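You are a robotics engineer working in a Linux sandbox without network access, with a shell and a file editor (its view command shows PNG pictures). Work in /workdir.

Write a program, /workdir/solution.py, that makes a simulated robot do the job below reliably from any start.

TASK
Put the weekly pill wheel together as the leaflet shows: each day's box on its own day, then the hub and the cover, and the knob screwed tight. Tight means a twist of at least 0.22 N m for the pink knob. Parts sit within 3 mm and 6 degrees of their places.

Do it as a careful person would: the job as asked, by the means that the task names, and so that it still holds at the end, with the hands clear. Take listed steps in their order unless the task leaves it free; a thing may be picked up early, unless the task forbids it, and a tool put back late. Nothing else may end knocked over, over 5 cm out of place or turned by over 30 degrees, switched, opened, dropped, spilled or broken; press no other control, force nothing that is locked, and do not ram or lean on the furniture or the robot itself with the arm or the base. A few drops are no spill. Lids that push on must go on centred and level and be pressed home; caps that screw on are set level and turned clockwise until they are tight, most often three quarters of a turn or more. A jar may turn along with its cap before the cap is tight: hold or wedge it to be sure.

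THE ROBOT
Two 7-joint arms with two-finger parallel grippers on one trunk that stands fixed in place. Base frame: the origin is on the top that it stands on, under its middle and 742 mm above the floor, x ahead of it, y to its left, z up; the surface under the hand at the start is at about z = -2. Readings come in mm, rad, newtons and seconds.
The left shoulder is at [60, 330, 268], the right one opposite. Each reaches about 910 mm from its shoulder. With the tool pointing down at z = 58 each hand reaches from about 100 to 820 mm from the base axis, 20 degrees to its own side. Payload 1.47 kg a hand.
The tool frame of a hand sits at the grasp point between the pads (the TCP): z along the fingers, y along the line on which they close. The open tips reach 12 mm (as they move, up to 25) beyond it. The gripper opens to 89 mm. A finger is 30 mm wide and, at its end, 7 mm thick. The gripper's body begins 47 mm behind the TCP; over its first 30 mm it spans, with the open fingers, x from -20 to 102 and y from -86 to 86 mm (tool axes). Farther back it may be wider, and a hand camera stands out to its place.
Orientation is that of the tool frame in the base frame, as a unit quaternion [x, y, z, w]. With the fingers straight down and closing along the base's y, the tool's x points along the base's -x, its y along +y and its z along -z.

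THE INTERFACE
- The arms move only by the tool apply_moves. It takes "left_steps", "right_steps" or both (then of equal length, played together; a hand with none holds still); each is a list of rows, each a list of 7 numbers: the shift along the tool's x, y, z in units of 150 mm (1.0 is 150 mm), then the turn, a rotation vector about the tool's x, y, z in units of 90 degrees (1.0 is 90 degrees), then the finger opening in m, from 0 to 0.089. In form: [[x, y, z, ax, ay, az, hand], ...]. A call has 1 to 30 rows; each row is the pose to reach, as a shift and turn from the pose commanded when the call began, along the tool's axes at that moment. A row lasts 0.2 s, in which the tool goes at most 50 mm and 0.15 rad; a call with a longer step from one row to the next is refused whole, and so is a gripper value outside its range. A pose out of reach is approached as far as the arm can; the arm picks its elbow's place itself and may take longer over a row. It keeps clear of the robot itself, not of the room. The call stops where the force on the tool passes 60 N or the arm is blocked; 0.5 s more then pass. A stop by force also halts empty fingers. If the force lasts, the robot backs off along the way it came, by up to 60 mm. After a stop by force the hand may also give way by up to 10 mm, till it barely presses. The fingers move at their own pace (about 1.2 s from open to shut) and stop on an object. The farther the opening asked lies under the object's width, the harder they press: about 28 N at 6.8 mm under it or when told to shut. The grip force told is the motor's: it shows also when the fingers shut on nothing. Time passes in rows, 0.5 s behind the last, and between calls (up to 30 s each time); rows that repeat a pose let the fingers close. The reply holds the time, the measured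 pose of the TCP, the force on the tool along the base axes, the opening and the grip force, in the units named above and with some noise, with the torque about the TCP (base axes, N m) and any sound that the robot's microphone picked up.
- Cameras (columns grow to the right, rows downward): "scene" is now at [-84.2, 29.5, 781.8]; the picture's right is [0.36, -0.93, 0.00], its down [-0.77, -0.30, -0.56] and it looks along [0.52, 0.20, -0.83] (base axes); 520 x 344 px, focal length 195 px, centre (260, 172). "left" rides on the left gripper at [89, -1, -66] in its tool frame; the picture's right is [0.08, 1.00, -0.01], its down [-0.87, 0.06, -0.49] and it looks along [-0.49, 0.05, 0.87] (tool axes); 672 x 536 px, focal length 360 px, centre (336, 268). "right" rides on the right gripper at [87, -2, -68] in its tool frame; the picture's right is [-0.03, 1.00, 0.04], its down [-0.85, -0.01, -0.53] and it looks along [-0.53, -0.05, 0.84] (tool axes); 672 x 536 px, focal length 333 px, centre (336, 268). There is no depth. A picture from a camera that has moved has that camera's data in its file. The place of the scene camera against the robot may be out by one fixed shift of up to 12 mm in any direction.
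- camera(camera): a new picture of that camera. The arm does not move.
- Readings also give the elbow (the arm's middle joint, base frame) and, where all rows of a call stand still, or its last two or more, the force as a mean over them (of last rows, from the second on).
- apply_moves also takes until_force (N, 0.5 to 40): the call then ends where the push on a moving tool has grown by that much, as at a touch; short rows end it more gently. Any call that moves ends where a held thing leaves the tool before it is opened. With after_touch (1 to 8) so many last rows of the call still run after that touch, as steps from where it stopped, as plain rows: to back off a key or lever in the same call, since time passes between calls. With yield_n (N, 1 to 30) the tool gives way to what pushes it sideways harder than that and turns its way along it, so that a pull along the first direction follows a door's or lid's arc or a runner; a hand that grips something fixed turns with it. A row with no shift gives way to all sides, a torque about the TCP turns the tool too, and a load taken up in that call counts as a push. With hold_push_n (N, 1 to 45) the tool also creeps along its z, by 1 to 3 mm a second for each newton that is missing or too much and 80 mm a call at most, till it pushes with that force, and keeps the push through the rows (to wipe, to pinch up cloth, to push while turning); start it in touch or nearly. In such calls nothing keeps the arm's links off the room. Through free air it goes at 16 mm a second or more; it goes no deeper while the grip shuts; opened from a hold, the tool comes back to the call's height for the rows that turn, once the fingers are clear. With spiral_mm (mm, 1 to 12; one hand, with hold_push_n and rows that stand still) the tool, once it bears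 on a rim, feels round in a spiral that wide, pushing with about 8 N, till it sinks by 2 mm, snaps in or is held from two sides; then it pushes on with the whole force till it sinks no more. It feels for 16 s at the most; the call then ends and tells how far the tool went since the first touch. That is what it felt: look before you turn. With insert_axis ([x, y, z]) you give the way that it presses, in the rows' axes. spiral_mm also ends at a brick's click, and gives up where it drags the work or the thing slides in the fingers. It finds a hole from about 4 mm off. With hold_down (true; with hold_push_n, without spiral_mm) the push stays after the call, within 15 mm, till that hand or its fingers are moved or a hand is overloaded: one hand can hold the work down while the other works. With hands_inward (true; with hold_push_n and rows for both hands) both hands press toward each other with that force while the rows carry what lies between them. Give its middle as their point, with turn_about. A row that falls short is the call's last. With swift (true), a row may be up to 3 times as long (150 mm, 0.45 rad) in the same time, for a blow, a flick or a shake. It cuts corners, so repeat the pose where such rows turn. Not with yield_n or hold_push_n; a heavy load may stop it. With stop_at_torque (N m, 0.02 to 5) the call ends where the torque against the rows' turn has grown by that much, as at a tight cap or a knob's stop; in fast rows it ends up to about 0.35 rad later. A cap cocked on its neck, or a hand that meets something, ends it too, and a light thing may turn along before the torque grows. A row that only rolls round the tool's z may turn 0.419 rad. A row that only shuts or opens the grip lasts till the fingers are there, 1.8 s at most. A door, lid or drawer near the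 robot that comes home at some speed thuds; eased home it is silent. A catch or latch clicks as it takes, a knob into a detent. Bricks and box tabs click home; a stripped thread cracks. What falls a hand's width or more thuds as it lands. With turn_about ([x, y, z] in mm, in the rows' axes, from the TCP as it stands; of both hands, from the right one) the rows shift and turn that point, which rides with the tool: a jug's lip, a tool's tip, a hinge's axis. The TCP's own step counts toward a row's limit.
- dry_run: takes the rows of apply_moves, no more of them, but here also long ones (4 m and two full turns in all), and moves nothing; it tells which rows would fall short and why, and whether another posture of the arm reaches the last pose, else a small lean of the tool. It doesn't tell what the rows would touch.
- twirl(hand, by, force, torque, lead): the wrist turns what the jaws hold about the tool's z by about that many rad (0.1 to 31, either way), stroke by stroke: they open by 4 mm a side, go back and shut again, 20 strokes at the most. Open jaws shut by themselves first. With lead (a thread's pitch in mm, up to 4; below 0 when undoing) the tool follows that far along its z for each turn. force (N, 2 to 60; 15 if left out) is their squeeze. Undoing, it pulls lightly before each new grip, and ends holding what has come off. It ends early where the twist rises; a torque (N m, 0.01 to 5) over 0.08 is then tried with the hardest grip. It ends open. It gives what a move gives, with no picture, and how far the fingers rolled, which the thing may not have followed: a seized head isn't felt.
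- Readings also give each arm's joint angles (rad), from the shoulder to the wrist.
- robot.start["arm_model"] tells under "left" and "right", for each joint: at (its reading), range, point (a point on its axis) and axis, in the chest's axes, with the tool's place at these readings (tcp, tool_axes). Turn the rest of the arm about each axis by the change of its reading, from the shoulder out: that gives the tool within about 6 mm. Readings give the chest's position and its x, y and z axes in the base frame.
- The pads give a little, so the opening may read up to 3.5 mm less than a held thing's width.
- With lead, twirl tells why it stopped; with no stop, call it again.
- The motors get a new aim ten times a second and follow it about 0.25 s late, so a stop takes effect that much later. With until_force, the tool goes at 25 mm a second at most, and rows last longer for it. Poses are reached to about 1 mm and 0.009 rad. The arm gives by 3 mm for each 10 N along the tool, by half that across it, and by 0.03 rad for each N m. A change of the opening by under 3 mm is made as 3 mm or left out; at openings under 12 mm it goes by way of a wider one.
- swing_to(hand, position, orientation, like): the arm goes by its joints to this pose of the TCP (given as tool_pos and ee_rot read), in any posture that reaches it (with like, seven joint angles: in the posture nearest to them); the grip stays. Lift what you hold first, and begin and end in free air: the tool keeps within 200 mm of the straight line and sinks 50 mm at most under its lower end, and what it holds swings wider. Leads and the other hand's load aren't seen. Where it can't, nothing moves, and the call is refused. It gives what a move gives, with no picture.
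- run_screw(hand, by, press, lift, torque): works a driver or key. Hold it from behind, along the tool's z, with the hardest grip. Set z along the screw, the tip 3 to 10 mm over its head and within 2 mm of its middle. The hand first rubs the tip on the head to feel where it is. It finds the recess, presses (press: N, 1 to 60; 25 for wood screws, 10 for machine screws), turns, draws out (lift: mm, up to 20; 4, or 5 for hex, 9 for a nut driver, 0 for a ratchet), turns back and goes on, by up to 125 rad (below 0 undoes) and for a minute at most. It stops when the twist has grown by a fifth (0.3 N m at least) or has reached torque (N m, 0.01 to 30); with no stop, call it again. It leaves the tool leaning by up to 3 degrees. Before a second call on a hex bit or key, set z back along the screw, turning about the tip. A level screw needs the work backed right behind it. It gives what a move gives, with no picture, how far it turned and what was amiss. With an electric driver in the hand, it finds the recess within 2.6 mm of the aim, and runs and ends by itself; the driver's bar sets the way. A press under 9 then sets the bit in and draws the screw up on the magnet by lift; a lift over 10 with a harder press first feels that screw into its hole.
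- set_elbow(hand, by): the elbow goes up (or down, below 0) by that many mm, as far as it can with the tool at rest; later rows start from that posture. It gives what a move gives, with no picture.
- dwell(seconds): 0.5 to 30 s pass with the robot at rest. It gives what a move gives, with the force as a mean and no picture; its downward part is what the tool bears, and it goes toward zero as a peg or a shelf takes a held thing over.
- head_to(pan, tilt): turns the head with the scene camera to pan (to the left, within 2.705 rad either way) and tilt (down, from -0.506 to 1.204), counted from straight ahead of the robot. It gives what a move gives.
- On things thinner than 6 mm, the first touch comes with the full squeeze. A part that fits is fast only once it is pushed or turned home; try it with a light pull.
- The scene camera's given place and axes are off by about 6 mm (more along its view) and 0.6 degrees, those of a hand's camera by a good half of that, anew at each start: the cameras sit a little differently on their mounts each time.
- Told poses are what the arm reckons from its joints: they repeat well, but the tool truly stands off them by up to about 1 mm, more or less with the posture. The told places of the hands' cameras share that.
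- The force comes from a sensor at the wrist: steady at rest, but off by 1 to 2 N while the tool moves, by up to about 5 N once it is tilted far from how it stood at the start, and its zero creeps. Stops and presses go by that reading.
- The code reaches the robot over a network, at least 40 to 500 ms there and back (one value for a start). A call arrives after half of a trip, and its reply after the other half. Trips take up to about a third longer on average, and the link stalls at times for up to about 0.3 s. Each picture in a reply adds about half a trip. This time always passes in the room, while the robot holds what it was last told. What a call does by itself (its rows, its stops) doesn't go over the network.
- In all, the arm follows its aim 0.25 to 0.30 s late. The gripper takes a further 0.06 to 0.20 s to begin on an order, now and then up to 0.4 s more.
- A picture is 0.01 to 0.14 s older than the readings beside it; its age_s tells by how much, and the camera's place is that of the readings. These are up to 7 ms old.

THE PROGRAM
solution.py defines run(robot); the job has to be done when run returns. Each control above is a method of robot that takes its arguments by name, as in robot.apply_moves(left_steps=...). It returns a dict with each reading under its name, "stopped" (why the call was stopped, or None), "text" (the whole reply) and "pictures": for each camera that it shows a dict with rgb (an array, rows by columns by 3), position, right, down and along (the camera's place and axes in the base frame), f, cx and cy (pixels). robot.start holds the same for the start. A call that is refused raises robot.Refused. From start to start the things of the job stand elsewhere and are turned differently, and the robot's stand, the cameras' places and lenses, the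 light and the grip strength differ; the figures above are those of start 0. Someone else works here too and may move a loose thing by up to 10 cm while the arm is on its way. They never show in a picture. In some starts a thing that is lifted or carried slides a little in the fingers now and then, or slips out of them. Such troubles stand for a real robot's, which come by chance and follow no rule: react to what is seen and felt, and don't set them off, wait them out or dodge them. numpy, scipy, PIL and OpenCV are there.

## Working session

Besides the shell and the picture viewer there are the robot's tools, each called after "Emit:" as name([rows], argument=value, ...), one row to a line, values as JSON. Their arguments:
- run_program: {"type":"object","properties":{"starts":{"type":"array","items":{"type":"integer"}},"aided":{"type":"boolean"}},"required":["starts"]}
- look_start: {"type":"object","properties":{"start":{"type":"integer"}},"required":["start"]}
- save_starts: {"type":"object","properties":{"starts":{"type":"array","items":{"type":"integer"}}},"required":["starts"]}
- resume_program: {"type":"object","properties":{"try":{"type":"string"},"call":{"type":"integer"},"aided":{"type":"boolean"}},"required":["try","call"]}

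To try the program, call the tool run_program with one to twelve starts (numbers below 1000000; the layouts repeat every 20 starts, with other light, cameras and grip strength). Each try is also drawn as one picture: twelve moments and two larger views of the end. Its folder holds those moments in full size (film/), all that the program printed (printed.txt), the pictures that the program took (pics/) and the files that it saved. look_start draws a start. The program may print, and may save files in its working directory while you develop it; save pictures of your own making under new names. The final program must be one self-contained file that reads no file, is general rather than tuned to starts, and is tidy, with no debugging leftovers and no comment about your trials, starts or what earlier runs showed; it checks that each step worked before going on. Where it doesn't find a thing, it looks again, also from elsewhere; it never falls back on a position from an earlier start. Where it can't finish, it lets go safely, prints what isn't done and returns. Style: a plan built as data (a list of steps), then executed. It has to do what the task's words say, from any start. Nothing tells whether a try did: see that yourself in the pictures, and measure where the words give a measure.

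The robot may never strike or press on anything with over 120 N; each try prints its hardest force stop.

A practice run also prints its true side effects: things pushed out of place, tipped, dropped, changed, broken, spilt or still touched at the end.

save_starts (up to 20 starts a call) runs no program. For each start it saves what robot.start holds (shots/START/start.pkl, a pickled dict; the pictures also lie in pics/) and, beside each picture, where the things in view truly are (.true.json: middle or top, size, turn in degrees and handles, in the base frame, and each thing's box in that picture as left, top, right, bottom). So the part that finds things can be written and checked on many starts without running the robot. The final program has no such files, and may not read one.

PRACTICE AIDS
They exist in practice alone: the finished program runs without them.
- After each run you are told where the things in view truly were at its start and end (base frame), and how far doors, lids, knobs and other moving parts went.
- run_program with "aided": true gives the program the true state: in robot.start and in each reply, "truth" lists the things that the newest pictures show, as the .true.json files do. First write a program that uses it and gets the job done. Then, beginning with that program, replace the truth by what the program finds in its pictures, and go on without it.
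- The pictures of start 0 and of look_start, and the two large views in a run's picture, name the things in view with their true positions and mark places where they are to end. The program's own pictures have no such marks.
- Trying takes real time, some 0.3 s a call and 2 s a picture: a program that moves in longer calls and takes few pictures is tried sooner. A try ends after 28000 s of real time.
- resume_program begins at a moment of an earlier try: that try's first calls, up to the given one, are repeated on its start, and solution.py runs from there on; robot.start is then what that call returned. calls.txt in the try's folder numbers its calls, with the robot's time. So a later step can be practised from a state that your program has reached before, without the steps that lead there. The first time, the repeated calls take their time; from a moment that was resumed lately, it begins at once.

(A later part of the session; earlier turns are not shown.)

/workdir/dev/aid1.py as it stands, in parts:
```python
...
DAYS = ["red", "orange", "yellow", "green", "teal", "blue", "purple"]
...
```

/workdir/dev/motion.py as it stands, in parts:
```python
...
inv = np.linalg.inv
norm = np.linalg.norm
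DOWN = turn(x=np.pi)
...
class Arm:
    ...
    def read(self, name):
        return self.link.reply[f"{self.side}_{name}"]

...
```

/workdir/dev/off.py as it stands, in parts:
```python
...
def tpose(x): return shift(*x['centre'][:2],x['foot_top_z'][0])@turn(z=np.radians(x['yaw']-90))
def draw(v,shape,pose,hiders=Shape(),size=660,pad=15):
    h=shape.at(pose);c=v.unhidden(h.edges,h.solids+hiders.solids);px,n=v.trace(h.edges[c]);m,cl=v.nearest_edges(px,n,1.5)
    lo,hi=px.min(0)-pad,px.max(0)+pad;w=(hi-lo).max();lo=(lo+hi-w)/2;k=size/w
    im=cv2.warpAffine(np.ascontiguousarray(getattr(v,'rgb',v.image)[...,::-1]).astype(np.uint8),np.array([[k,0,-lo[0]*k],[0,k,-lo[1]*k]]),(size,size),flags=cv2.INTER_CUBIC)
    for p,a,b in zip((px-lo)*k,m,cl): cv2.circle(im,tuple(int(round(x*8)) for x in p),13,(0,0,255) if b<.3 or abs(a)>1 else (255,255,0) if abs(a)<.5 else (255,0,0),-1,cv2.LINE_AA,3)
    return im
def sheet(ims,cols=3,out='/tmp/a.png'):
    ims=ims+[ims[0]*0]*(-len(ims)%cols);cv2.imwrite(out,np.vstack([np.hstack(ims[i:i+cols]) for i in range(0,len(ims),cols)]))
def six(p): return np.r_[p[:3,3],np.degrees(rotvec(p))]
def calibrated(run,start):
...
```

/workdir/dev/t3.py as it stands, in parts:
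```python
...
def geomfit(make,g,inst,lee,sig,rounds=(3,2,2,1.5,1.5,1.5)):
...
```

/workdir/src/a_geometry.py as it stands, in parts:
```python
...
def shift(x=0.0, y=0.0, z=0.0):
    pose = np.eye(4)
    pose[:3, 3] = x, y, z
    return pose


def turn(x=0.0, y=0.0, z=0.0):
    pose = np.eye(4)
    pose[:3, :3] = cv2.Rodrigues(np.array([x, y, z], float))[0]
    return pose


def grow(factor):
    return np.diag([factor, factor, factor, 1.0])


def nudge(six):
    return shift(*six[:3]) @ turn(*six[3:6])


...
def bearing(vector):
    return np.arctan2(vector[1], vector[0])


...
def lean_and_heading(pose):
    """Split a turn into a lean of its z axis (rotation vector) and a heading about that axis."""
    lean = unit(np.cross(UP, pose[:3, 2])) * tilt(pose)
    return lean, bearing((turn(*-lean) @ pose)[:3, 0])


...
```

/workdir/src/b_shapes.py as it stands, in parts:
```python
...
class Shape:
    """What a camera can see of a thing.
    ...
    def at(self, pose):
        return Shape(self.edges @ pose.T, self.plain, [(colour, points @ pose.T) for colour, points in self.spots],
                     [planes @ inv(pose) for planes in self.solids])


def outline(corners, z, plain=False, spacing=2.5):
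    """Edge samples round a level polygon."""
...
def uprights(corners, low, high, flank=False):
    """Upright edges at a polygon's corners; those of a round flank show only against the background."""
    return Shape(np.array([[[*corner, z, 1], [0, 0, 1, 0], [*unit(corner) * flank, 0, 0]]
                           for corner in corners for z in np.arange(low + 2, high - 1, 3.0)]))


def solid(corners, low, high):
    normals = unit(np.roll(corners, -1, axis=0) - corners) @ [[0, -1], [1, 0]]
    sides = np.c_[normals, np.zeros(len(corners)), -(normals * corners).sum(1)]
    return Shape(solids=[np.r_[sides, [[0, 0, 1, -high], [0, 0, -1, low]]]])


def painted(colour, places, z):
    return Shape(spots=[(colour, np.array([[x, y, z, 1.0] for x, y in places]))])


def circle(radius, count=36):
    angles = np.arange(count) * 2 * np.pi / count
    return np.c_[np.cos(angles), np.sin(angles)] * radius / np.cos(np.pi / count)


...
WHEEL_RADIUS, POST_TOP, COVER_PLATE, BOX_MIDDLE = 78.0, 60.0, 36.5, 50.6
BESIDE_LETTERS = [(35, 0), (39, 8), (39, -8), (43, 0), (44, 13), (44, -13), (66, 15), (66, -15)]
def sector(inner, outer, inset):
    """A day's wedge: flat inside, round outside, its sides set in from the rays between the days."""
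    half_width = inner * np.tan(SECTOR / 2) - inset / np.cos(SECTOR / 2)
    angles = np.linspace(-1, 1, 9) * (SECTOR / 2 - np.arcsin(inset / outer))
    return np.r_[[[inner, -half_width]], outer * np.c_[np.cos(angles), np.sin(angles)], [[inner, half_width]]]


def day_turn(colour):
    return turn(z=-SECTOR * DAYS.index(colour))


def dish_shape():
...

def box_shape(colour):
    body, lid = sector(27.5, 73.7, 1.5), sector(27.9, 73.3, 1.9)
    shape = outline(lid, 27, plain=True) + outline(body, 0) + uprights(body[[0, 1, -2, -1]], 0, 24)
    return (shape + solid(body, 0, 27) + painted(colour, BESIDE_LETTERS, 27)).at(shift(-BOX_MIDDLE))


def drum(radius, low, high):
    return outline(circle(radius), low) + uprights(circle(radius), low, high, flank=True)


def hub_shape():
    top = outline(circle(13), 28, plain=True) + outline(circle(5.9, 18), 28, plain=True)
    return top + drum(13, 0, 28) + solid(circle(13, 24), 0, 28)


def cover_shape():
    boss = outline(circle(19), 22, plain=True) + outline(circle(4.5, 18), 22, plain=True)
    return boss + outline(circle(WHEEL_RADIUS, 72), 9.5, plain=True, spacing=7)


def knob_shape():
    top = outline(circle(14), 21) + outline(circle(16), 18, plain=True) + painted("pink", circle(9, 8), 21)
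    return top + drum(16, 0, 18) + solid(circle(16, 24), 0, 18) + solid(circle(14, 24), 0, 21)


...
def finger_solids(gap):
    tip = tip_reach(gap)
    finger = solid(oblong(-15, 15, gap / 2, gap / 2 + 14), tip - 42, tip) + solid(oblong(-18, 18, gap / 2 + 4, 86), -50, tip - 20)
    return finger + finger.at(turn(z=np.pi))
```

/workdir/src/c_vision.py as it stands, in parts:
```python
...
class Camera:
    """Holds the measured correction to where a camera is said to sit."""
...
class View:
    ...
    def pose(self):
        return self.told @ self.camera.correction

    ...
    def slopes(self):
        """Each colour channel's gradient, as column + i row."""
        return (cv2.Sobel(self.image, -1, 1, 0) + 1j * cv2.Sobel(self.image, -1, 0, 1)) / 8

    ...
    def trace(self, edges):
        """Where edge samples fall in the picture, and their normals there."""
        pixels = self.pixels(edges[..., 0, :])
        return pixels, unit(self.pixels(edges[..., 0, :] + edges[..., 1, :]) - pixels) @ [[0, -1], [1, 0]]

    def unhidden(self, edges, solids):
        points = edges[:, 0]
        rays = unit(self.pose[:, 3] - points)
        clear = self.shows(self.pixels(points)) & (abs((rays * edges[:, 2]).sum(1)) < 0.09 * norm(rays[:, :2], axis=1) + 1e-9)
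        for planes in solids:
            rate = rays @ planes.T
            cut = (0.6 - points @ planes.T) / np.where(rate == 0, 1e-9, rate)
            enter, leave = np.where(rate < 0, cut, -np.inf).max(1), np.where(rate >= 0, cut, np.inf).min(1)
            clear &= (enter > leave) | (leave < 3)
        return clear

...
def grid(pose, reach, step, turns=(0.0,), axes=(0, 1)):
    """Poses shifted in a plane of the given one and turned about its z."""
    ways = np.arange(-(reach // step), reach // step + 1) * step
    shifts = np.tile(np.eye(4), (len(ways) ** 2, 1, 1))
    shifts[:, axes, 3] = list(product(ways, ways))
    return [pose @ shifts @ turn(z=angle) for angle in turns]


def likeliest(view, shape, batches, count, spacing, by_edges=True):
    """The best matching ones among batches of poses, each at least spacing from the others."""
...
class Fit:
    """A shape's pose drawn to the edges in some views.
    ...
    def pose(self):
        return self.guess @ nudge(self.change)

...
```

View /tmp/a.png

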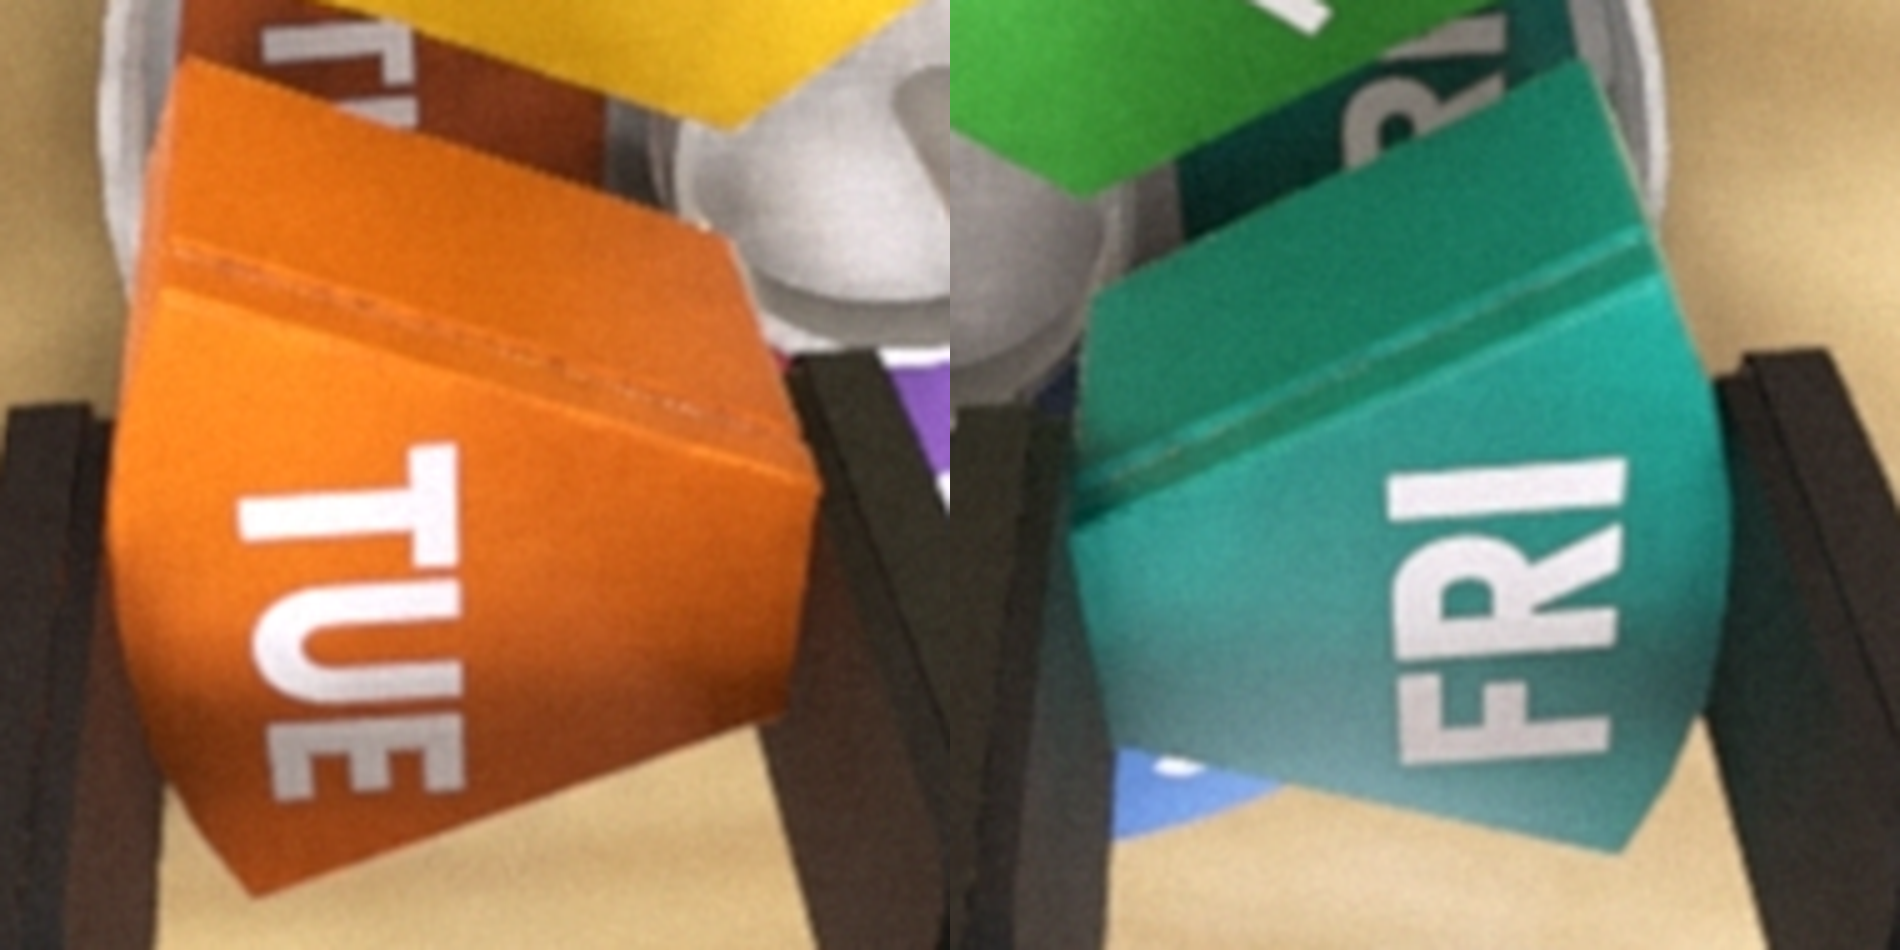

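```bash
cd /workdir/dev && python - <<'E'
import re
f='/workdir/src/c_vision.py';s=open(f).read()
s=s.replace("""            clear &= (enter > leave) | (leave < 3)""","""            clear &= (enter > leave) | (leave < 3) | ((enter < 0) & edges[:, 2].any(1))""")
open(f,'w').write(s)
E
cat > t4.py <<'E'
__name__='x';exec(open('/workdir/dev/t3.py').read())
cams={s:Camera() for s in('left','right')}
def L(n):
    d=pickle.load(open(f'/workdir/runs/003_start0/{n}.pkl','rb'));side,p=list(d['pictures'].items())[0];v=View(p,cams[side]);v.rgb=p['rgb'];return v
D=dish_shape();s=1.077;p=shift(255,46,-2)@turn(z=np.radians(-181))
for side,ns in(('left','Ld0 Ld70 Ld140 Ld210 Ld280 Lds280 Ldt200'),('right','Rd0 Rd90 Rd180 Rd270 Rds')):
    V=[L(n) for n in ns.split()]
    f=Fit(V,D.at(grow(s)),p,[5,5,5,0,0,.1,3,3,4,.01,.01,.01,.05],reaches=(10,8,5,3,2,1.5,1.5));print(six(f.pose),f.change[6:9],s*(1+f.change[12]),f.support);cams[side].correction=nudge(f.change[6:])
s*=1+f.change[12]
def find(V,sh,at,turns=(0,)):
    c=likeliest(V[0],sh.at(grow(s)),grid(at,10,1,turns),1,5)[0];f=Fit(V,sh.at(grow(s)),c,[5,5,5,0,0,.1*(len(turns)>1)]);print(six(f.pose),f.support);return [[V,f.pose,s,Shape()]]
ims=[]
def mkhub(g): return outline(circle(g[0]),28,True)+outline(circle(g[1],18),28,True)+drum(g[0],0,28).at(shift(z=g[2]))+solid(circle(13,24),0,28)
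def mkknob(g): return outline(circle(g[1]),21)+outline(circle(g[0]),g[2],True)+drum(g[0],0,18).at(shift(z=g[3]))+solid(circle(16,24),0,18)+solid(circle(13,24),0,21)
def mkcov(g): return outline(circle(g[0]),22,True)+outline(circle(g[1],18),22,True)+outline(circle(g[2],72),g[3],True,7)+outline(circle(g[4],72),g[5],True,7)
for mk,g,ns,at in((mkhub,[13,5.9,0],'Rh120 Rh240 Rhs',shift(264,-285,2)),(mkknob,[16,13,18,0],'Rk120 Rk240 Rks',shift(352,-305,2)),(mkcov,[19,4.5,78,9.5,75.2,9.5],'Rc90 Rc180 Rc270 Rcs',shift(356,-175,2))):
    V=[L(n) for n in ns.split()];I=find(V,mk(g),at);g=geomfit(mk,g,I,[5,5,5,0,0,0],[1]*len(g));print(six(I[0][1]))
    ims+=[draw(v,mk(g).at(grow(s)),I[0][1]) for v in(V[0],V[-1])]
sheet(ims)
E
python t4.py
```

```text
[255.21  45.99  -1.55   0.     0.   179.47] [-1.68 -0.7   4.17] 1.073640116165649 0.8846688870958196
[255.45  46.18  -1.81   0.     0.   179.29] [ 0.93  1.47 -3.41] 1.0740115728097994 0.9103552147292705
[ 264.28 -284.85    1.67    0.      0.      0.  ] 0.6508403372201154
[13.02  5.96  0.11] sd [0.01 0.03 0.06] support [0.66]
[ 264.27 -284.86    1.65    0.      0.      0.  ]
[ 350.81 -306.69    3.61    0.      0.      0.  ] 0.1343108678149096
[15.84 13.07 18.29  0.48] sd [0.04 0.06 0.11 0.22] support [0.15]
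[ 350.88 -306.8     3.3     0.      0.      0.  ]
[ 356.53 -175.4     1.55    0.      0.      0.  ] 0.5579023683095649
[18.99  4.48 77.44  9.5  74.47 10.13] sd [0.01 0.02 0.01 0.03 0.02 0.05] support [0.72]
[ 356.57 -175.32    1.89    0.      0.      0.  ]
```

View /tmp/a.png

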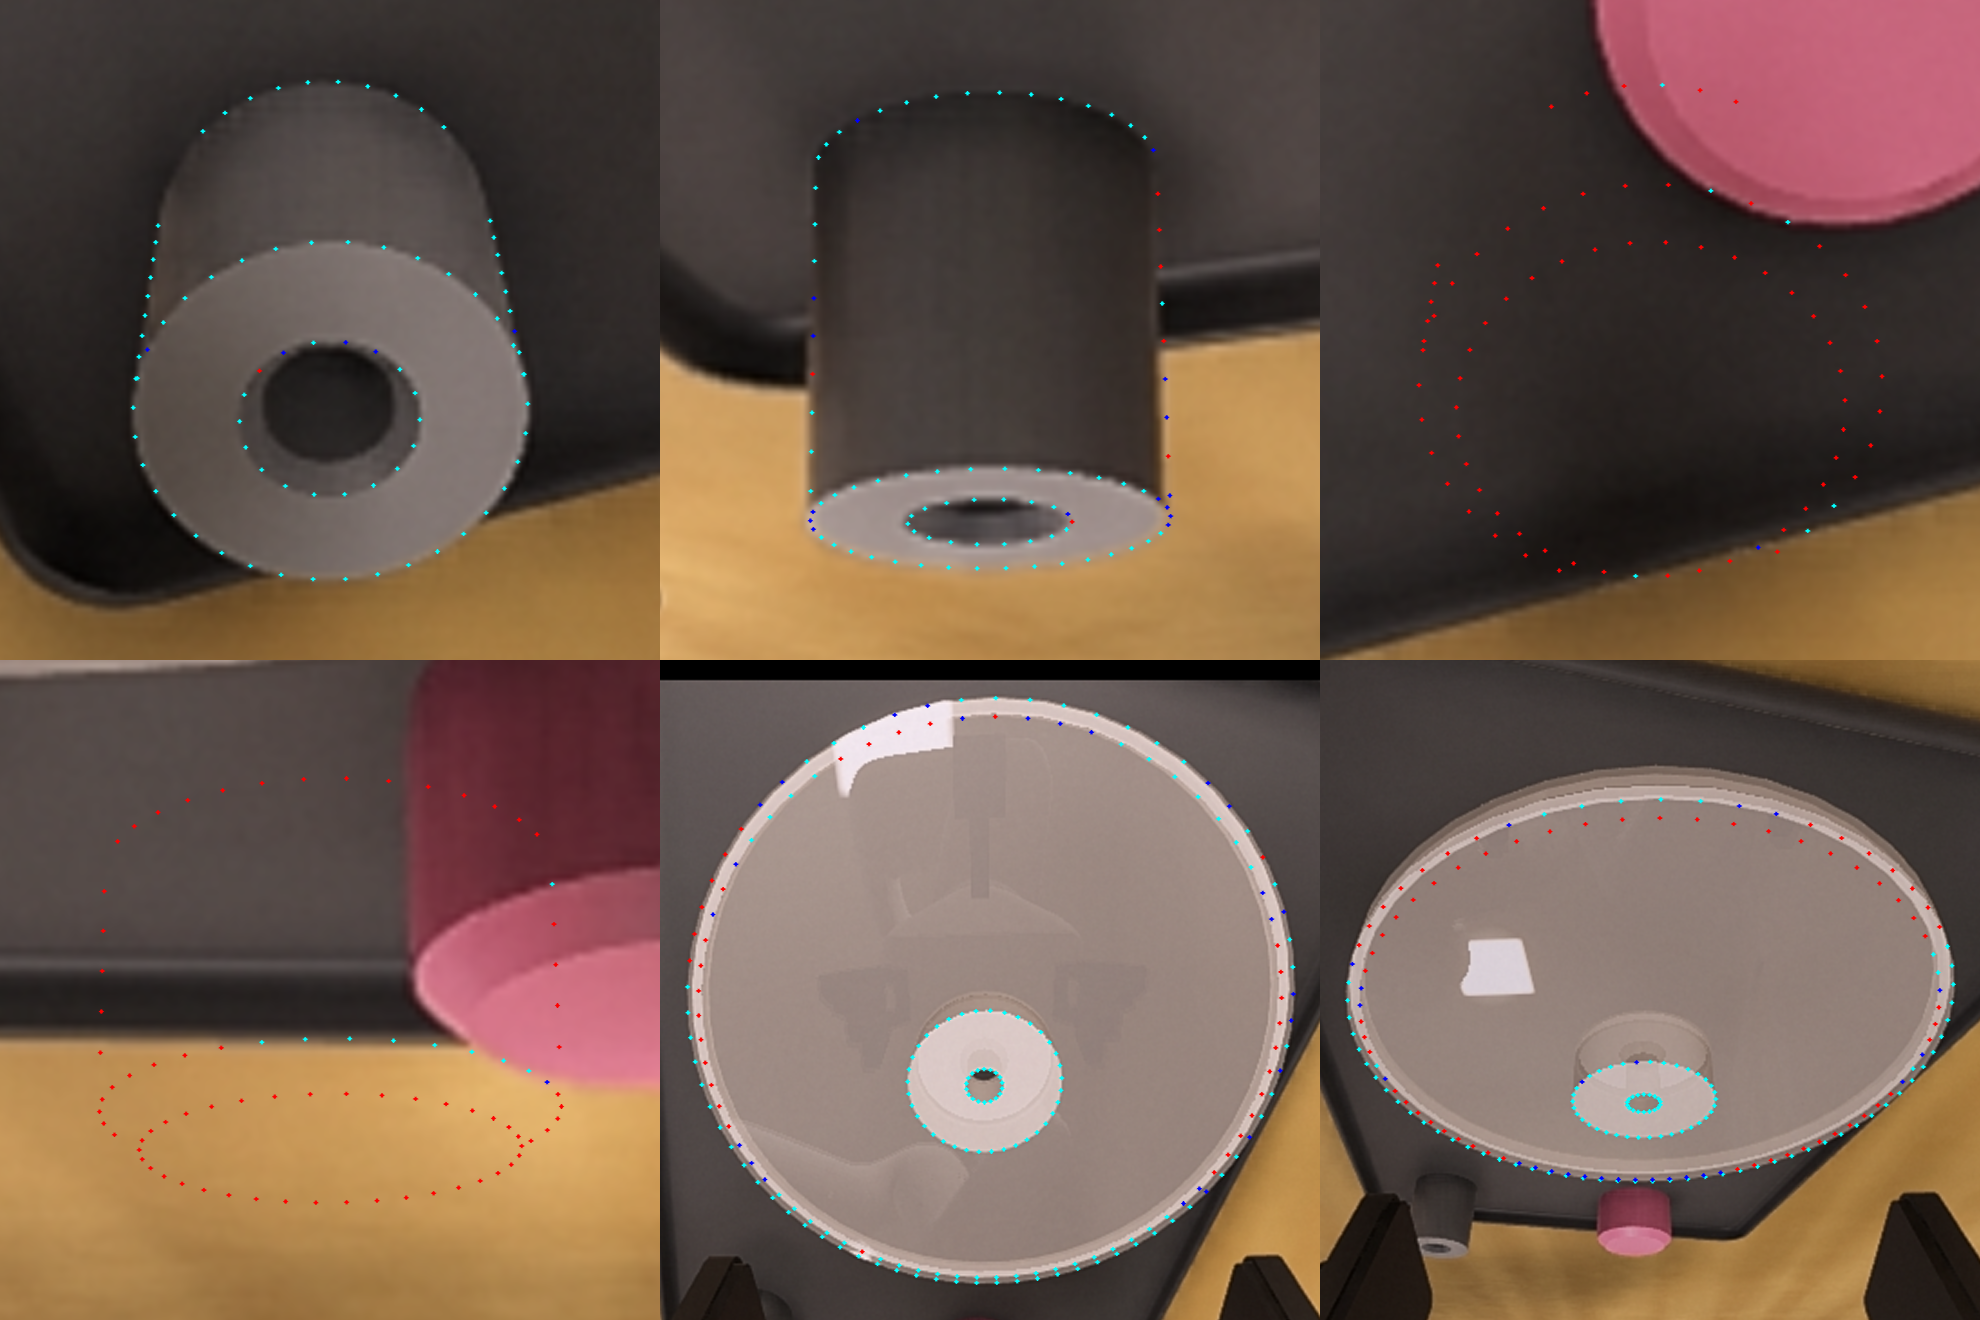

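```bash
cd /workdir/dev && sed -i 's/grid(at,10,1,turns)/grid(at,50,1,turns)/; s/\[19,4.5,78,9.5,75.2,9.5\]/[19,4.5,77.8,6,75,6]/; s/^sheet(ims)//' t4.py && cat >> t4.py <<'E'
def mkb(g):
    lid=sector(*g[:3]);return (outline(lid,27,True)+outline(sector(g[0]+g[4],g[1]-g[4],g[2]+g[4]),g[3])+uprights(lid[[0,1,-2,-1]],2,24)+solid(lid,0,27)).at(shift(-BOX_MIDDLE))
V=[L(n) for n in 'Lb90 Lb180 Lb270'.split()];I=[]
for c in DAYS:
    sh=box_shape(c).at(grow(s));q=likeliest(V[0],sh,grid(shift(*(V[0].pose@shift(z=150))[:2,3],2),90,2,np.arange(60)*np.pi/30),1,5)
    if q:
        f=Fit(V,sh,q[0],[5,5,5,0,0,.2]);print(c,six(f.pose),f.support,f.seen)
        if f.support>.55: I.append([V,f.pose,s,Shape()])
geomfit(mkb,[27.6,73.5,1.9,1,0],I,[5,5,5,0,0,.2],[1,1,1e-3,1,1]);print([i[1][2,3] for i in I])
E
python t4.py
```

```text
[255.21  45.99  -1.55   0.     0.   179.47] [-1.68 -0.7   4.17] 1.073640116165649 0.8846688870958196
[255.45  46.18  -1.81   0.     0.   179.29] [ 0.93  1.47 -3.41] 1.0740115728097994 0.9103552147292705
[ 264.28 -284.85    1.67    0.      0.      0.  ] 0.6508403372201154
[13.02  5.96  0.11] sd [0.01 0.03 0.06] support [0.66]
[ 264.27 -284.86    1.65    0.      0.      0.  ]
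[ 377.88 -287.79    1.67    0.      0.      0.  ] 0.4102923148637891
[16.02 12.89 17.97  0.45] sd [0.02 0.02 0.05 0.09] support [0.42]
[ 377.88 -287.82    1.67    0.      0.      0.  ]
[ 356.6  -175.3     2.04    0.      0.      0.  ] 0.8366962947529768
[18.99  4.49 77.79  6.08 75.18  6.06] sd [0.01 0.02 0.01 0.03 0.01 0.04] support [0.86]
[ 356.59 -175.3     1.91    0.      0.      0.  ]
red [330.59 207.15   1.78   0.     0.    -3.43] 0.5418077098954893 101.0
orange [311.02 297.83   1.93   0.     0.   149.58] 0.48040941771036294 80.66666666666667
yellow [273.5  133.87   3.21   0.     0.    83.32] 0.13811430273148448 89.33333333333333
green [399.74 288.45   2.04   0.     0.    41.2 ] 0.3272420559697258 68.66666666666667
teal [401.48 228.22   1.94   0.     0.   -73.77] 0.5399613174057014 80.66666666666667
blue [249.86 184.79   1.53   0.     0.   148.12] 0.5395487429738637 99.0
purple [ 262.57  301.2     2.27   -0.     -0.   -118.54] 0.08774071862975677 83.33333333333333
[27.6 73.5  1.9  1.   0. ] sd [0.3 0.3 0.  0.3 0.3] support []
[]
```

```bash
cd /workdir/dev && python - <<'E'
f='/workdir/src/b_shapes.py';s=open(f).read()
a=s.index('def box_shape');b=s.index('def drum')
s=s[:a]+'''def box_shape(colour):
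    wedge = sector(27.6, 73.5, 1.9)
    shape = outline(wedge, 27, plain=True) + outline(wedge, 1.2) + uprights(wedge[[0, 1, -2, -1]], 2, 24)
    return (shape + solid(wedge, 0, 27) + painted(colour, BESIDE_LETTERS, 27)).at(shift(-BOX_MIDDLE))


'''+s[b:]
s=s.replace("return boss + outline(circle(WHEEL_RADIUS, 72), 9.5, plain=True, spacing=7)","return boss + outline(circle(77.8, 48), 6, plain=True, spacing=10) + outline(circle(75.2, 48), 6, spacing=10)")
s=s.replace("outline(circle(14), 21)","outline(circle(12.9), 21)").replace("solid(circle(14, 24), 0, 21)","solid(circle(13, 24), 0, 21)").replace("circle(5.9, 18)","circle(6, 18)")
open(f,'w').write(s)
E
cat > t5.py <<'E'
__name__='x';exec(open('/workdir/dev/t3.py').read())
def mkb(g):
    lid=sector(*g[:3]);return (outline(lid,27,True)+outline(sector(g[0]+g[4],g[1]-g[4],g[2]+g[4]),g[3])+uprights(lid[[0,1,-2,-1]],2,24)+solid(lid,0,27)).at(shift(-BOX_MIDDLE))
ims=[]
for run,start in(('014_start36',36),('010_start16',16)):
  vs,s,p,S,W=calibrated(run,start);I=[];Wn=dish_shape().at(grow(s))
  for v in vs:
    n=v.tag.split(' ',1)[-1];box='box' in n
    if v.tag.startswith('held'):
        sh=S[n];T=tpose(v.T[n]);w={'gray hub':26,'clear cover':38,'pink knob':32}.get(n,46.2)*s;H=finger_solids(w).at(v.tool)
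        if not box: T=shift(*T[:3,3])@turn(z=bearing(v.tool[:3,1]))
        f=Fit([v],sh,T,[3,3,3,.1,.05,.05*box],H);g=Fit([v],Wn,shift(z=-.4)@tpose(v.T['pill wheel dish']),[3,3,.7,0,0,.05],H+sh.at(f.pose))
        print(v.tag.ljust(20),six(DOWN@inv(v.tool)@f.pose)[:3],np.degrees(lean_and_heading(DOWN@inv(v.tool)@f.pose)[0][:2]),np.degrees(lean_and_heading(DOWN@inv(v.tool)@f.pose)[1]).round(1),'err',(f.pose-T)[:3,3],v.T[n]['tilt'],round(f.support,2),f.seen,'| dish',six(g.pose)[[0,1,2,5]],v.T['pill wheel dish']['centre'][:2],round(g.support,2),g.seen)
        if box: I.append([[v],f.pose,s,H])
        if start==36 and(not box or 'red' in n): ims.append(draw(v,sh,f.pose,H,500));ims.append(draw(v,Wn,g.pose,H+sh.at(f.pose),500))
    if v.tag.startswith('placed') and box: Wn+=S[n].at(day_turn(n.split()[0])@shift(BOX_MIDDLE*s,0,5*s))
  geomfit(mkb,[27.6,73.5,1.9,1,0],I,[3,3,3,.01,.01,.05],[1,1,1e-3,1,1e-3])
sheet(ims,4)
E
python t5.py
```

```text
right [304.27  66.35  -8.4    0.     0.   135.89] [ 1.36 -1.64  4.13] 0.525297975879917
held green day box   [  0.74  -0.54 -35.67] [ 0.1  -1.14] 90.2 err [-1.33 -0.88 -0.67] 0 0.68 87.0 | dish [302.18  66.    -9.31 136.05] [303.0, 67.0] 0.86 158.0
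held yellow day box  [  7.92  -0.36 -35.76] [ 0.6  -0.65] 90.1 err [ 0.16 -0.8   0.22] 1 0.77 94.0 | dish [302.7   66.25  -8.95 136.23] [303.0, 67.0] 0.63 207.0
held orange day box  [  5.09  -0.59 -35.93] [-0.14  0.4 ] 89.9 err [-0.45 -1.44 -0.77] 0 0.75 93.0 | dish [303.38  66.29  -8.99 135.64] [303.0, 67.0] 0.6 231.0
held red day box     [  3.56  -0.43 -36.22] [0.31 0.52] 90.3 err [-0.25 -0.81 -1.06] 0 0.75 92.0 | dish [304.3   66.57  -9.19 135.93] [303.0, 67.0] 0.55 265.0
held purple day box  [ -7.81  -0.15 -35.24] [ 0.56 -1.96] -90.4 err [-0.58 -1.53  1.  ] 1 0.55 99.0 | dish [302.98  65.63  -7.69 135.94] [304.0, 66.0] 0.66 239.0
held blue day box    [  8.44  -0.52 -36.64] [0.05 2.7 ] 89.5 err [ 1.11 -0.22 -0.74] 2 0.68 95.0 | dish [302.38  66.51  -7.34 135.67] [304.0, 67.0] 0.44 292.0
held teal day box    [ -0.84  -0.36 -41.08] [1.03 0.39] -90.1 err [-0.66 -1.2  -1.44] 0 0.77 93.0 | dish [305.07  65.82  -8.47 136.04] [304.0, 67.0] 0.55 309.0
held gray hub        [ -1.03   0.09 -43.6 ] [ 0.   -0.03] -90.0 err [-0.55 -0.92 -0.97] 0 0.61 80.0 | dish [304.29  66.89  -7.79 135.45] [304.0, 67.0] 0.53 398.0
held clear cover     [ -1.08   0.05 -36.3 ] [-0.18  0.43] -90.0 err [ 0.02 -0.56 -0.29] 0 0.78 116.0 | dish [304.62  67.42  -7.97 135.59] [304.0, 67.0] 0.31 518.0
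held pink knob       [ -2.01   0.11 -32.6 ] [0.27 0.5 ] -90.0 err [ 0.01 -0.76 -1.56] 0 0.76 77.0 | dish [304.74  67.55  -7.81 135.82] [304.0, 67.0] 0.4 377.0
[27.66 73.28  1.9   0.93  0.  ] sd [0.08 0.16 0.   0.08 0.  ] support [0.71 0.76 0.75 0.76 0.58 0.69 0.8 ]
right [302.61  66.57  -8.4    0.     0.   135.97] [-4.21  0.51 -2.76] 0.5527417732310471
held green day box   [  0.57   0.31 -36.02] [-0.29 -0.8 ] 90.0 err [-0.08 -0.69 -0.26] 0 0.66 99.0 | dish [303.21  66.6   -8.55 135.79] [303.0, 67.0] 0.92 168.0
held yellow day box  [  5.51   0.33 -36.2 ] [0.08 0.14] 89.7 err [ 0.51 -0.29  0.04] 0 0.74 100.0 | dish [302.8   67.62  -8.43 135.83] [303.0, 67.0] 0.76 200.0
held orange day box  [  8.87   0.17 -37.01] [-0.42  1.5 ] 89.5 err [-0.17  0.94 -1.15] 1 0.82 99.0 | dish [302.92  67.49  -9.42 135.44] [303.0, 67.0] 0.59 235.0
held red day box     [  3.75   0.12 -37.12] [-0.91  0.66] 89.9 err [-0.89 -0.26 -0.78] 1 0.77 96.0 | dish [302.93  67.41  -9.21 135.28] [303.0, 67.0] 0.45 299.0
held purple day box  [ -2.68   0.15 -36.39] [-1.17 -1.78] -90.5 err [-0.16 -1.48 -0.33] 0 0.57 90.0 | dish [302.78  65.98  -8.6  135.84] [303.0, 67.0] 0.64 231.0
held blue day box    [  4.06   0.31 -37.28] [-0.28  0.51] 89.5 err [ 0.17 -1.08 -1.13] 1 0.74 98.0 | dish [302.99  65.9   -8.56 135.12] [303.0, 67.0] 0.4 315.0
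held teal day box    [  0.55   0.27 -41.46] [0.02 0.06] -90.9 err [-0.19  0.73 -1.33] 0 0.75 94.0 | dish [303.44  67.02  -9.72 136.34] [303.0, 67.0] 0.44 324.0
held gray hub        [-325.6  -188.08  -98.31] [-0.09 -0.1 ] -90.0 err [0. 0. 0.] 0 0.0 0.0 | dish [302.46  67.02  -8.49 136.14] [303.0, 67.0] 0.51 472.0
held clear cover     [ -0.8    0.05 -35.62] [ 0.05 -0.07] -90.0 err [-1.36  0.26  0.95] 0 0.8 114.0 | dish [302.95  67.36  -6.66 135.74] [303.0, 67.0] 0.3 497.0
held pink knob       [ -1.06   0.02 -31.71] [0.32 0.5 ] -90.0 err [-1.53 -0.9  -0.59] 0 0.76 78.0 | dish [303.73  65.83  -8.86 136.1 ] [304.0, 67.0] 0.35 376.0
[27.82 73.46  1.9   1.05  0.  ] sd [0.07 0.16 0.   0.08 0.  ] support [0.69 0.74 0.82 0.81 0.59 0.76 0.79]
```

View /tmp/a.png

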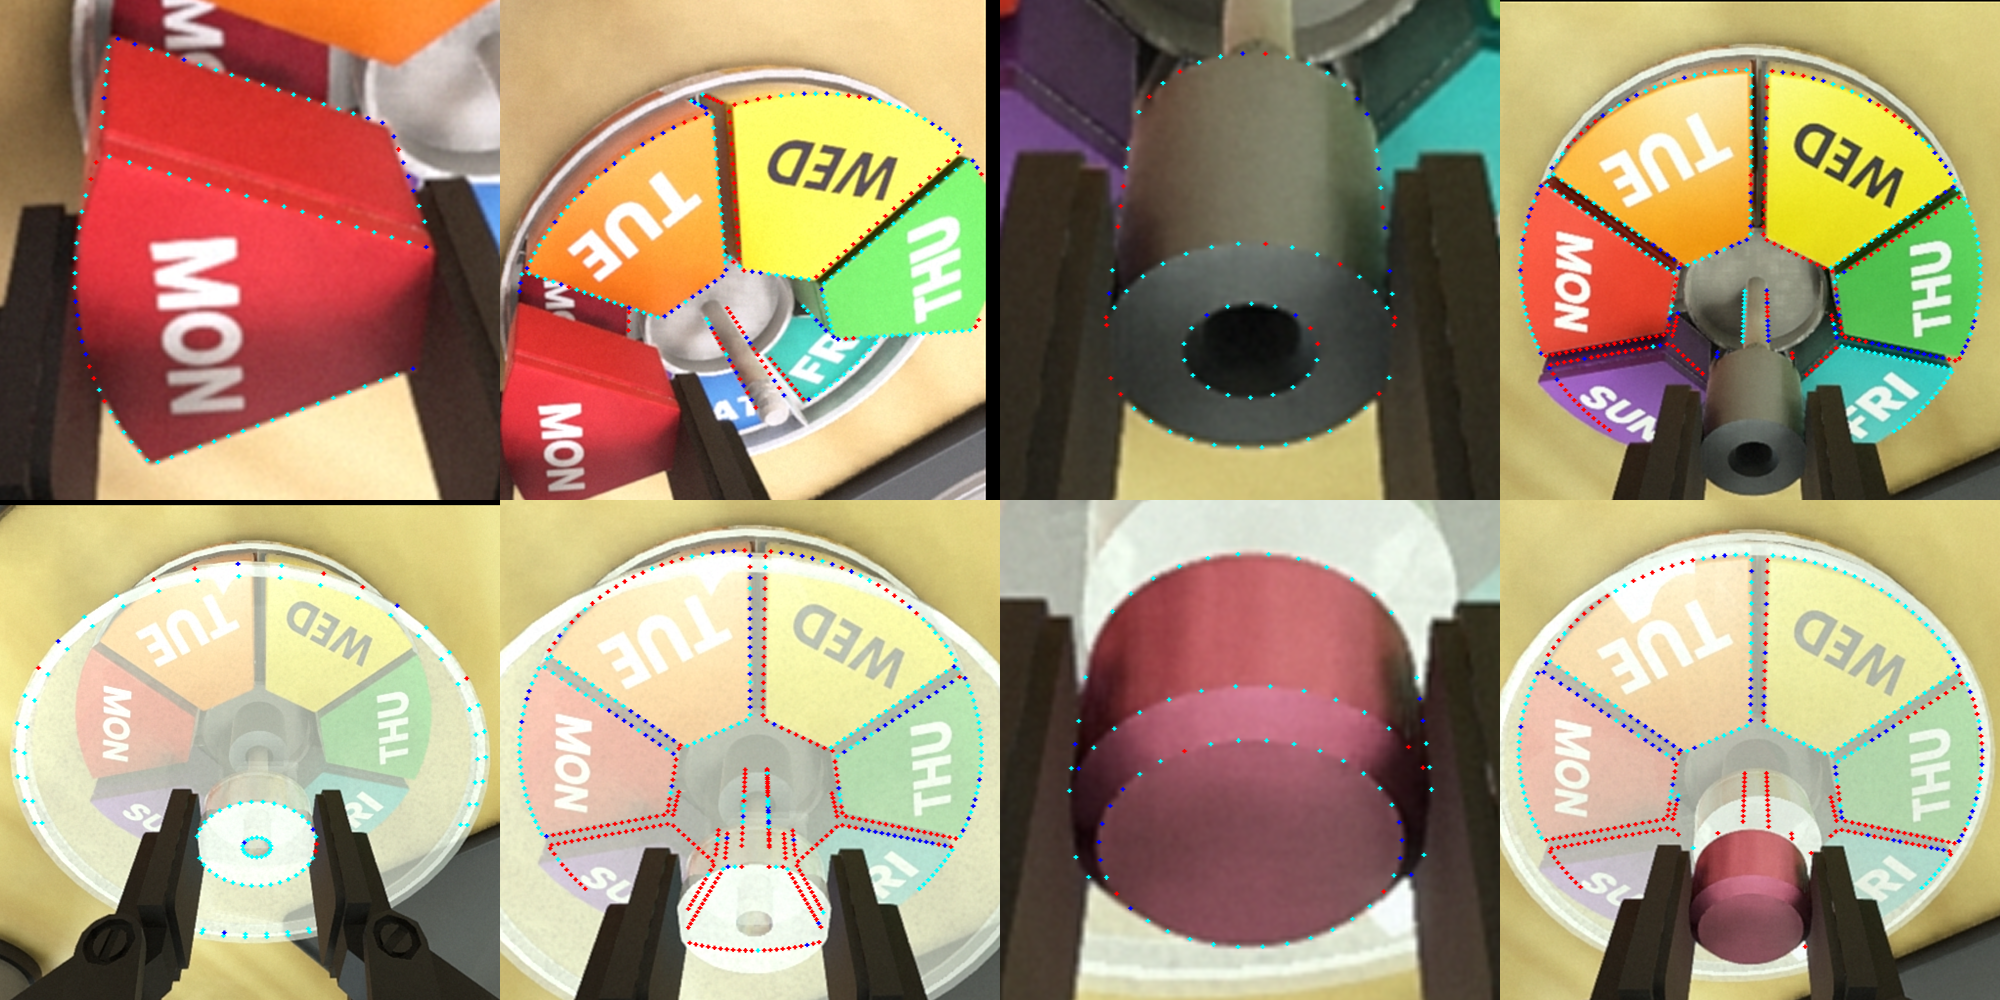

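```bash
cd /workdir/dev && grep -n -A6 "grip gray hub" ../runs/010_start16/printed.txt | cut -c1-200; cat > t6.py <<'E'
__name__='x';exec(open('/workdir/dev/t3.py').read())
import matplotlib; matplotlib.use('Agg'); import matplotlib.pyplot as plt
inst=[]
for run,start in(('014_start36',36),('010_start16',16)):
    vs,s,p,S,W=calibrated(run,start)
    for v in vs[2:5]+[v for v in vs if v.tag.startswith('held green')]:
        H=(finger_solids(43)+solid(circle(36),0,40)).at(v.tool) if 'held' in v.tag else Shape()
        inst.append((v,Fit([v],dish_shape().at(grow(s)),p,[3,3,3,.01,.01,.05],H).pose,s,H))
cams={s:Camera() for s in('left','right')};cams['left'].correction=shift(-1.68,-.7,4.17);cams['right'].correction=shift(.93,1.47,-3.41)
for n in 'Ld0 Ld70 Ld140 Ld210 Ld280 Lds280 Ldt200 Rd0 Rd90 Rd180 Rd270 Rds'.split():
    d=pickle.load(open(f'/workdir/runs/003_start0/{n}.pkl','rb'));side,p=list(d['pictures'].items())[0];v=View(p,cams[side])
    f=Fit([v],dish_shape().at(grow(1.074)),shift(255.3,46,-1.7)@turn(z=np.radians(179.4)),[3,3,3,.01,.01,.05]);inst.append((v,f.pose,1.074,Shape()))
fig,ax=plt.subplots(1,3,figsize=(18,8))
for a,rs,zs in zip(ax,(np.arange(71,81,.1),np.arange(21,30,.1),np.arange(1,6,.1)),(np.arange(-2,19,.2),np.arange(2,17,.2),np.arange(50,63,.1))):
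    M=np.zeros((len(zs),len(rs)));c=outline(circle(1,48),0).edges
    for v,P,s,H in inst:
        E=np.tile(c,(len(zs),len(rs),1,1,1));E[...,0,:2]*=rs[None,:,None,None];E[...,0,2]=zs[:,None,None]
        px,n=v.trace(E@(P@grow(s)).T);g=np.float32(px.reshape(len(zs),-1,2));n=n.reshape(len(zs),-1,2)
        st=norm(sum(cv2.remap(np.float32(q),g,None,cv2.INTER_CUBIC)*n[...,i,None] for i,q in enumerate((v.slopes.real,v.slopes.imag))),axis=2)
        M+=np.sqrt(np.minimum(st,60)).reshape(len(zs),len(rs),-1).mean(2)/len(inst)
    a.imshow(M**2,origin='lower',extent=[rs[0],rs[-1],zs[0],zs[-1]])
    from scipy.ndimage import maximum_filter
    print([(round(float(rs[j]),1),round(float(zs[i]),1),round(float(M[i,j]**2))) for i,j in zip(*np.nonzero(M==maximum_filter(M,7))) if M[i,j]**2>12])
plt.tight_layout();plt.savefig('/tmp/a.png',dpi=70)
E
python t6.py
```

```text
60:132 grip gray hub [294.1, -309.2, 50.4] F [0.2, -0.3, -0.1] T [0.04, 0.03, -0.02] gap 16.4 0.0 elb [  17. -619.  213.]
61-133 carried [302.6, 67.6, 96.1] F [0.2, 0.1, -0.2] T [-0.01, 0.03, -0.02] gap 16.4 0.1 elb [ 352. -353.  321.]
62-   held [294.0, -309.0, 9.0] 124.0 0 [302.9  67.1  52.2]
63-136 down [303.0, 67.4, 34.7] F [0.1, -0.2, 0.1] T [0.03, 0.01, -0.01] gap 16.4 0.0 elb [ 355. -354.  299.]
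64-   above seat -3.9
65-137 open [302.9, 67.4, 35.5] F [0.2, 0.2, 2.4] T [0.03, 0.02, -0.03] gap 25.6 0.1 elb [ 355. -354.  299.]
66-   placed [-254.7  276.7   -0.6] 0 dish [303.0, 67.0, 20.0] -134.0Traceback (most recent call last):
  File "/workdir/dev/t6.py", line 2, in <module>
    import matplotlib; matplotlib.use('Agg'); import matplotlib.pyplot as plt
    ^^^^^^^^^^^^^^^^^
ModuleNotFoundError: No module named 'matplotlib'
```

View /tmp/a.png

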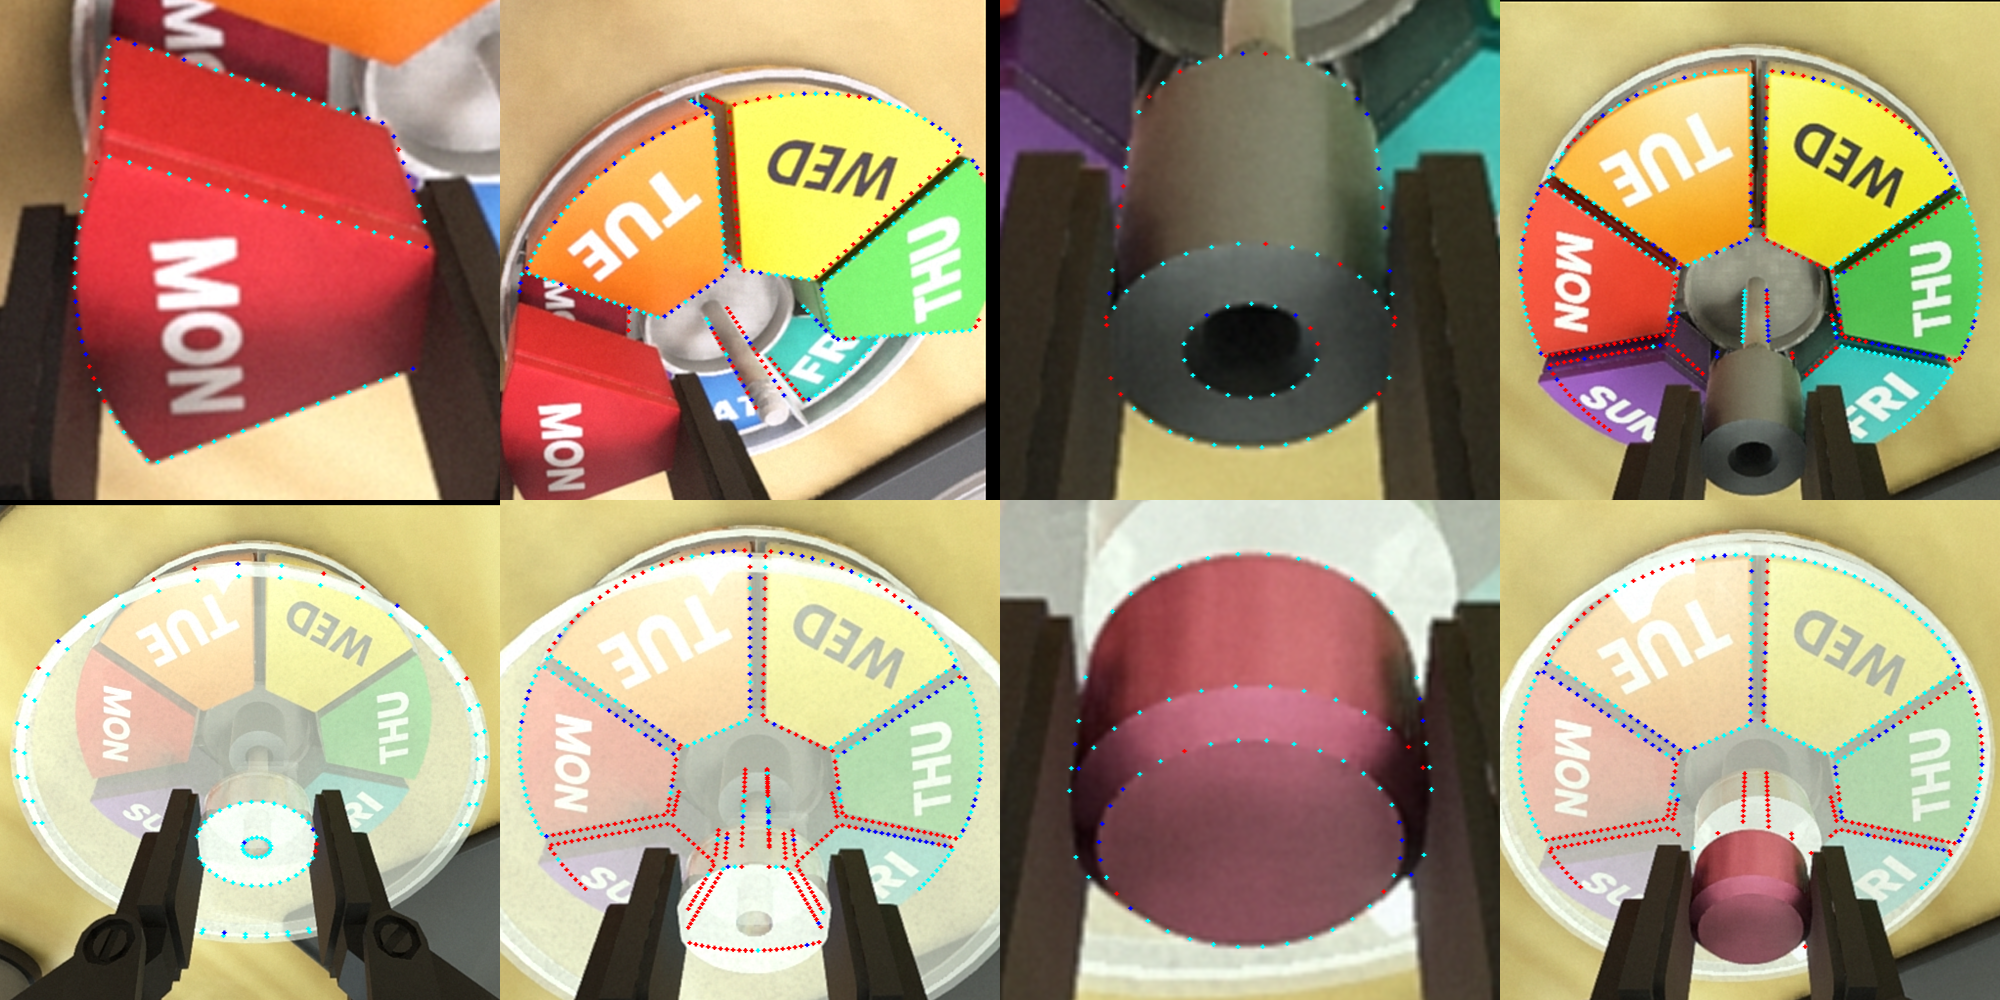

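```bash
cd /workdir/dev && sed -n 56,60p ../runs/010_start16/printed.txt | cut -c1-200; sed -i '/matplotlib/d; /plt\./d; /a.imshow/d; s/zip(ax,/zip(range(3),/' t6.py && python t6.py
```

```text
   above seat 7.8
115 open [319.1, 23.1, 45.0] F [-0.6, -0.1, 0.2] T [0.02, -0.08, 0.0] gap 46.8 0.1 elb [133. 274. 551.]
   placed [ 0.1  0.7 -0.6] 0 dish [303.0, 67.0, 20.0] -134.0
   # 131 apply_moves  {'right hand out of reach, approached as far as the arm can': "row 2 (row 2: the arm would meet the robot's body; short by 8.0 mm and 0.0 rad)"}
132 grip gray hub [294.1, -309.2, 50.4] F [0.2, -0.3, -0.1] T [0.04, 0.03, -0.02] gap 16.4 0.0 elb [  17. -619.  213.]
right [304.27  66.35  -8.4    0.     0.   135.89] [ 1.36 -1.64  4.13] 0.525297975879917
right [302.61  66.57  -8.4    0.     0.   135.97] [-4.21  0.51 -2.76] 0.5527417732310471
[(77.5, -2.0, 16), (79.5, -1.2, 19), (76.0, -0.8, 16), (74.9, 0.4, 16), (77.6, 0.8, 18), (79.0, 3.8, 16), (71.5, 5.2, 38), (74.5, 5.2, 24), (78.7, 7.6, 20), (71.2, 9.2, 20), (74.5, 13.0, 33), (76.0, 15.0, 15), (77.7, 15.2, 50), (71.9, 16.6, 17), (71.0, 17.8, 18), (72.0, 18.8, 15)]
[(25.2, 3.8, 18), (27.2, 6.0, 18), (23.5, 8.0, 13), (26.1, 8.8, 22), (29.9, 9.2, 13), (25.2, 10.2, 23), (26.7, 11.8, 23), (24.2, 13.0, 39), (26.1, 13.4, 24), (25.0, 16.6, 19)]
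[(4.3, 53.5, 12), (4.2, 58.2, 20), (3.1, 60.2, 19)]
```

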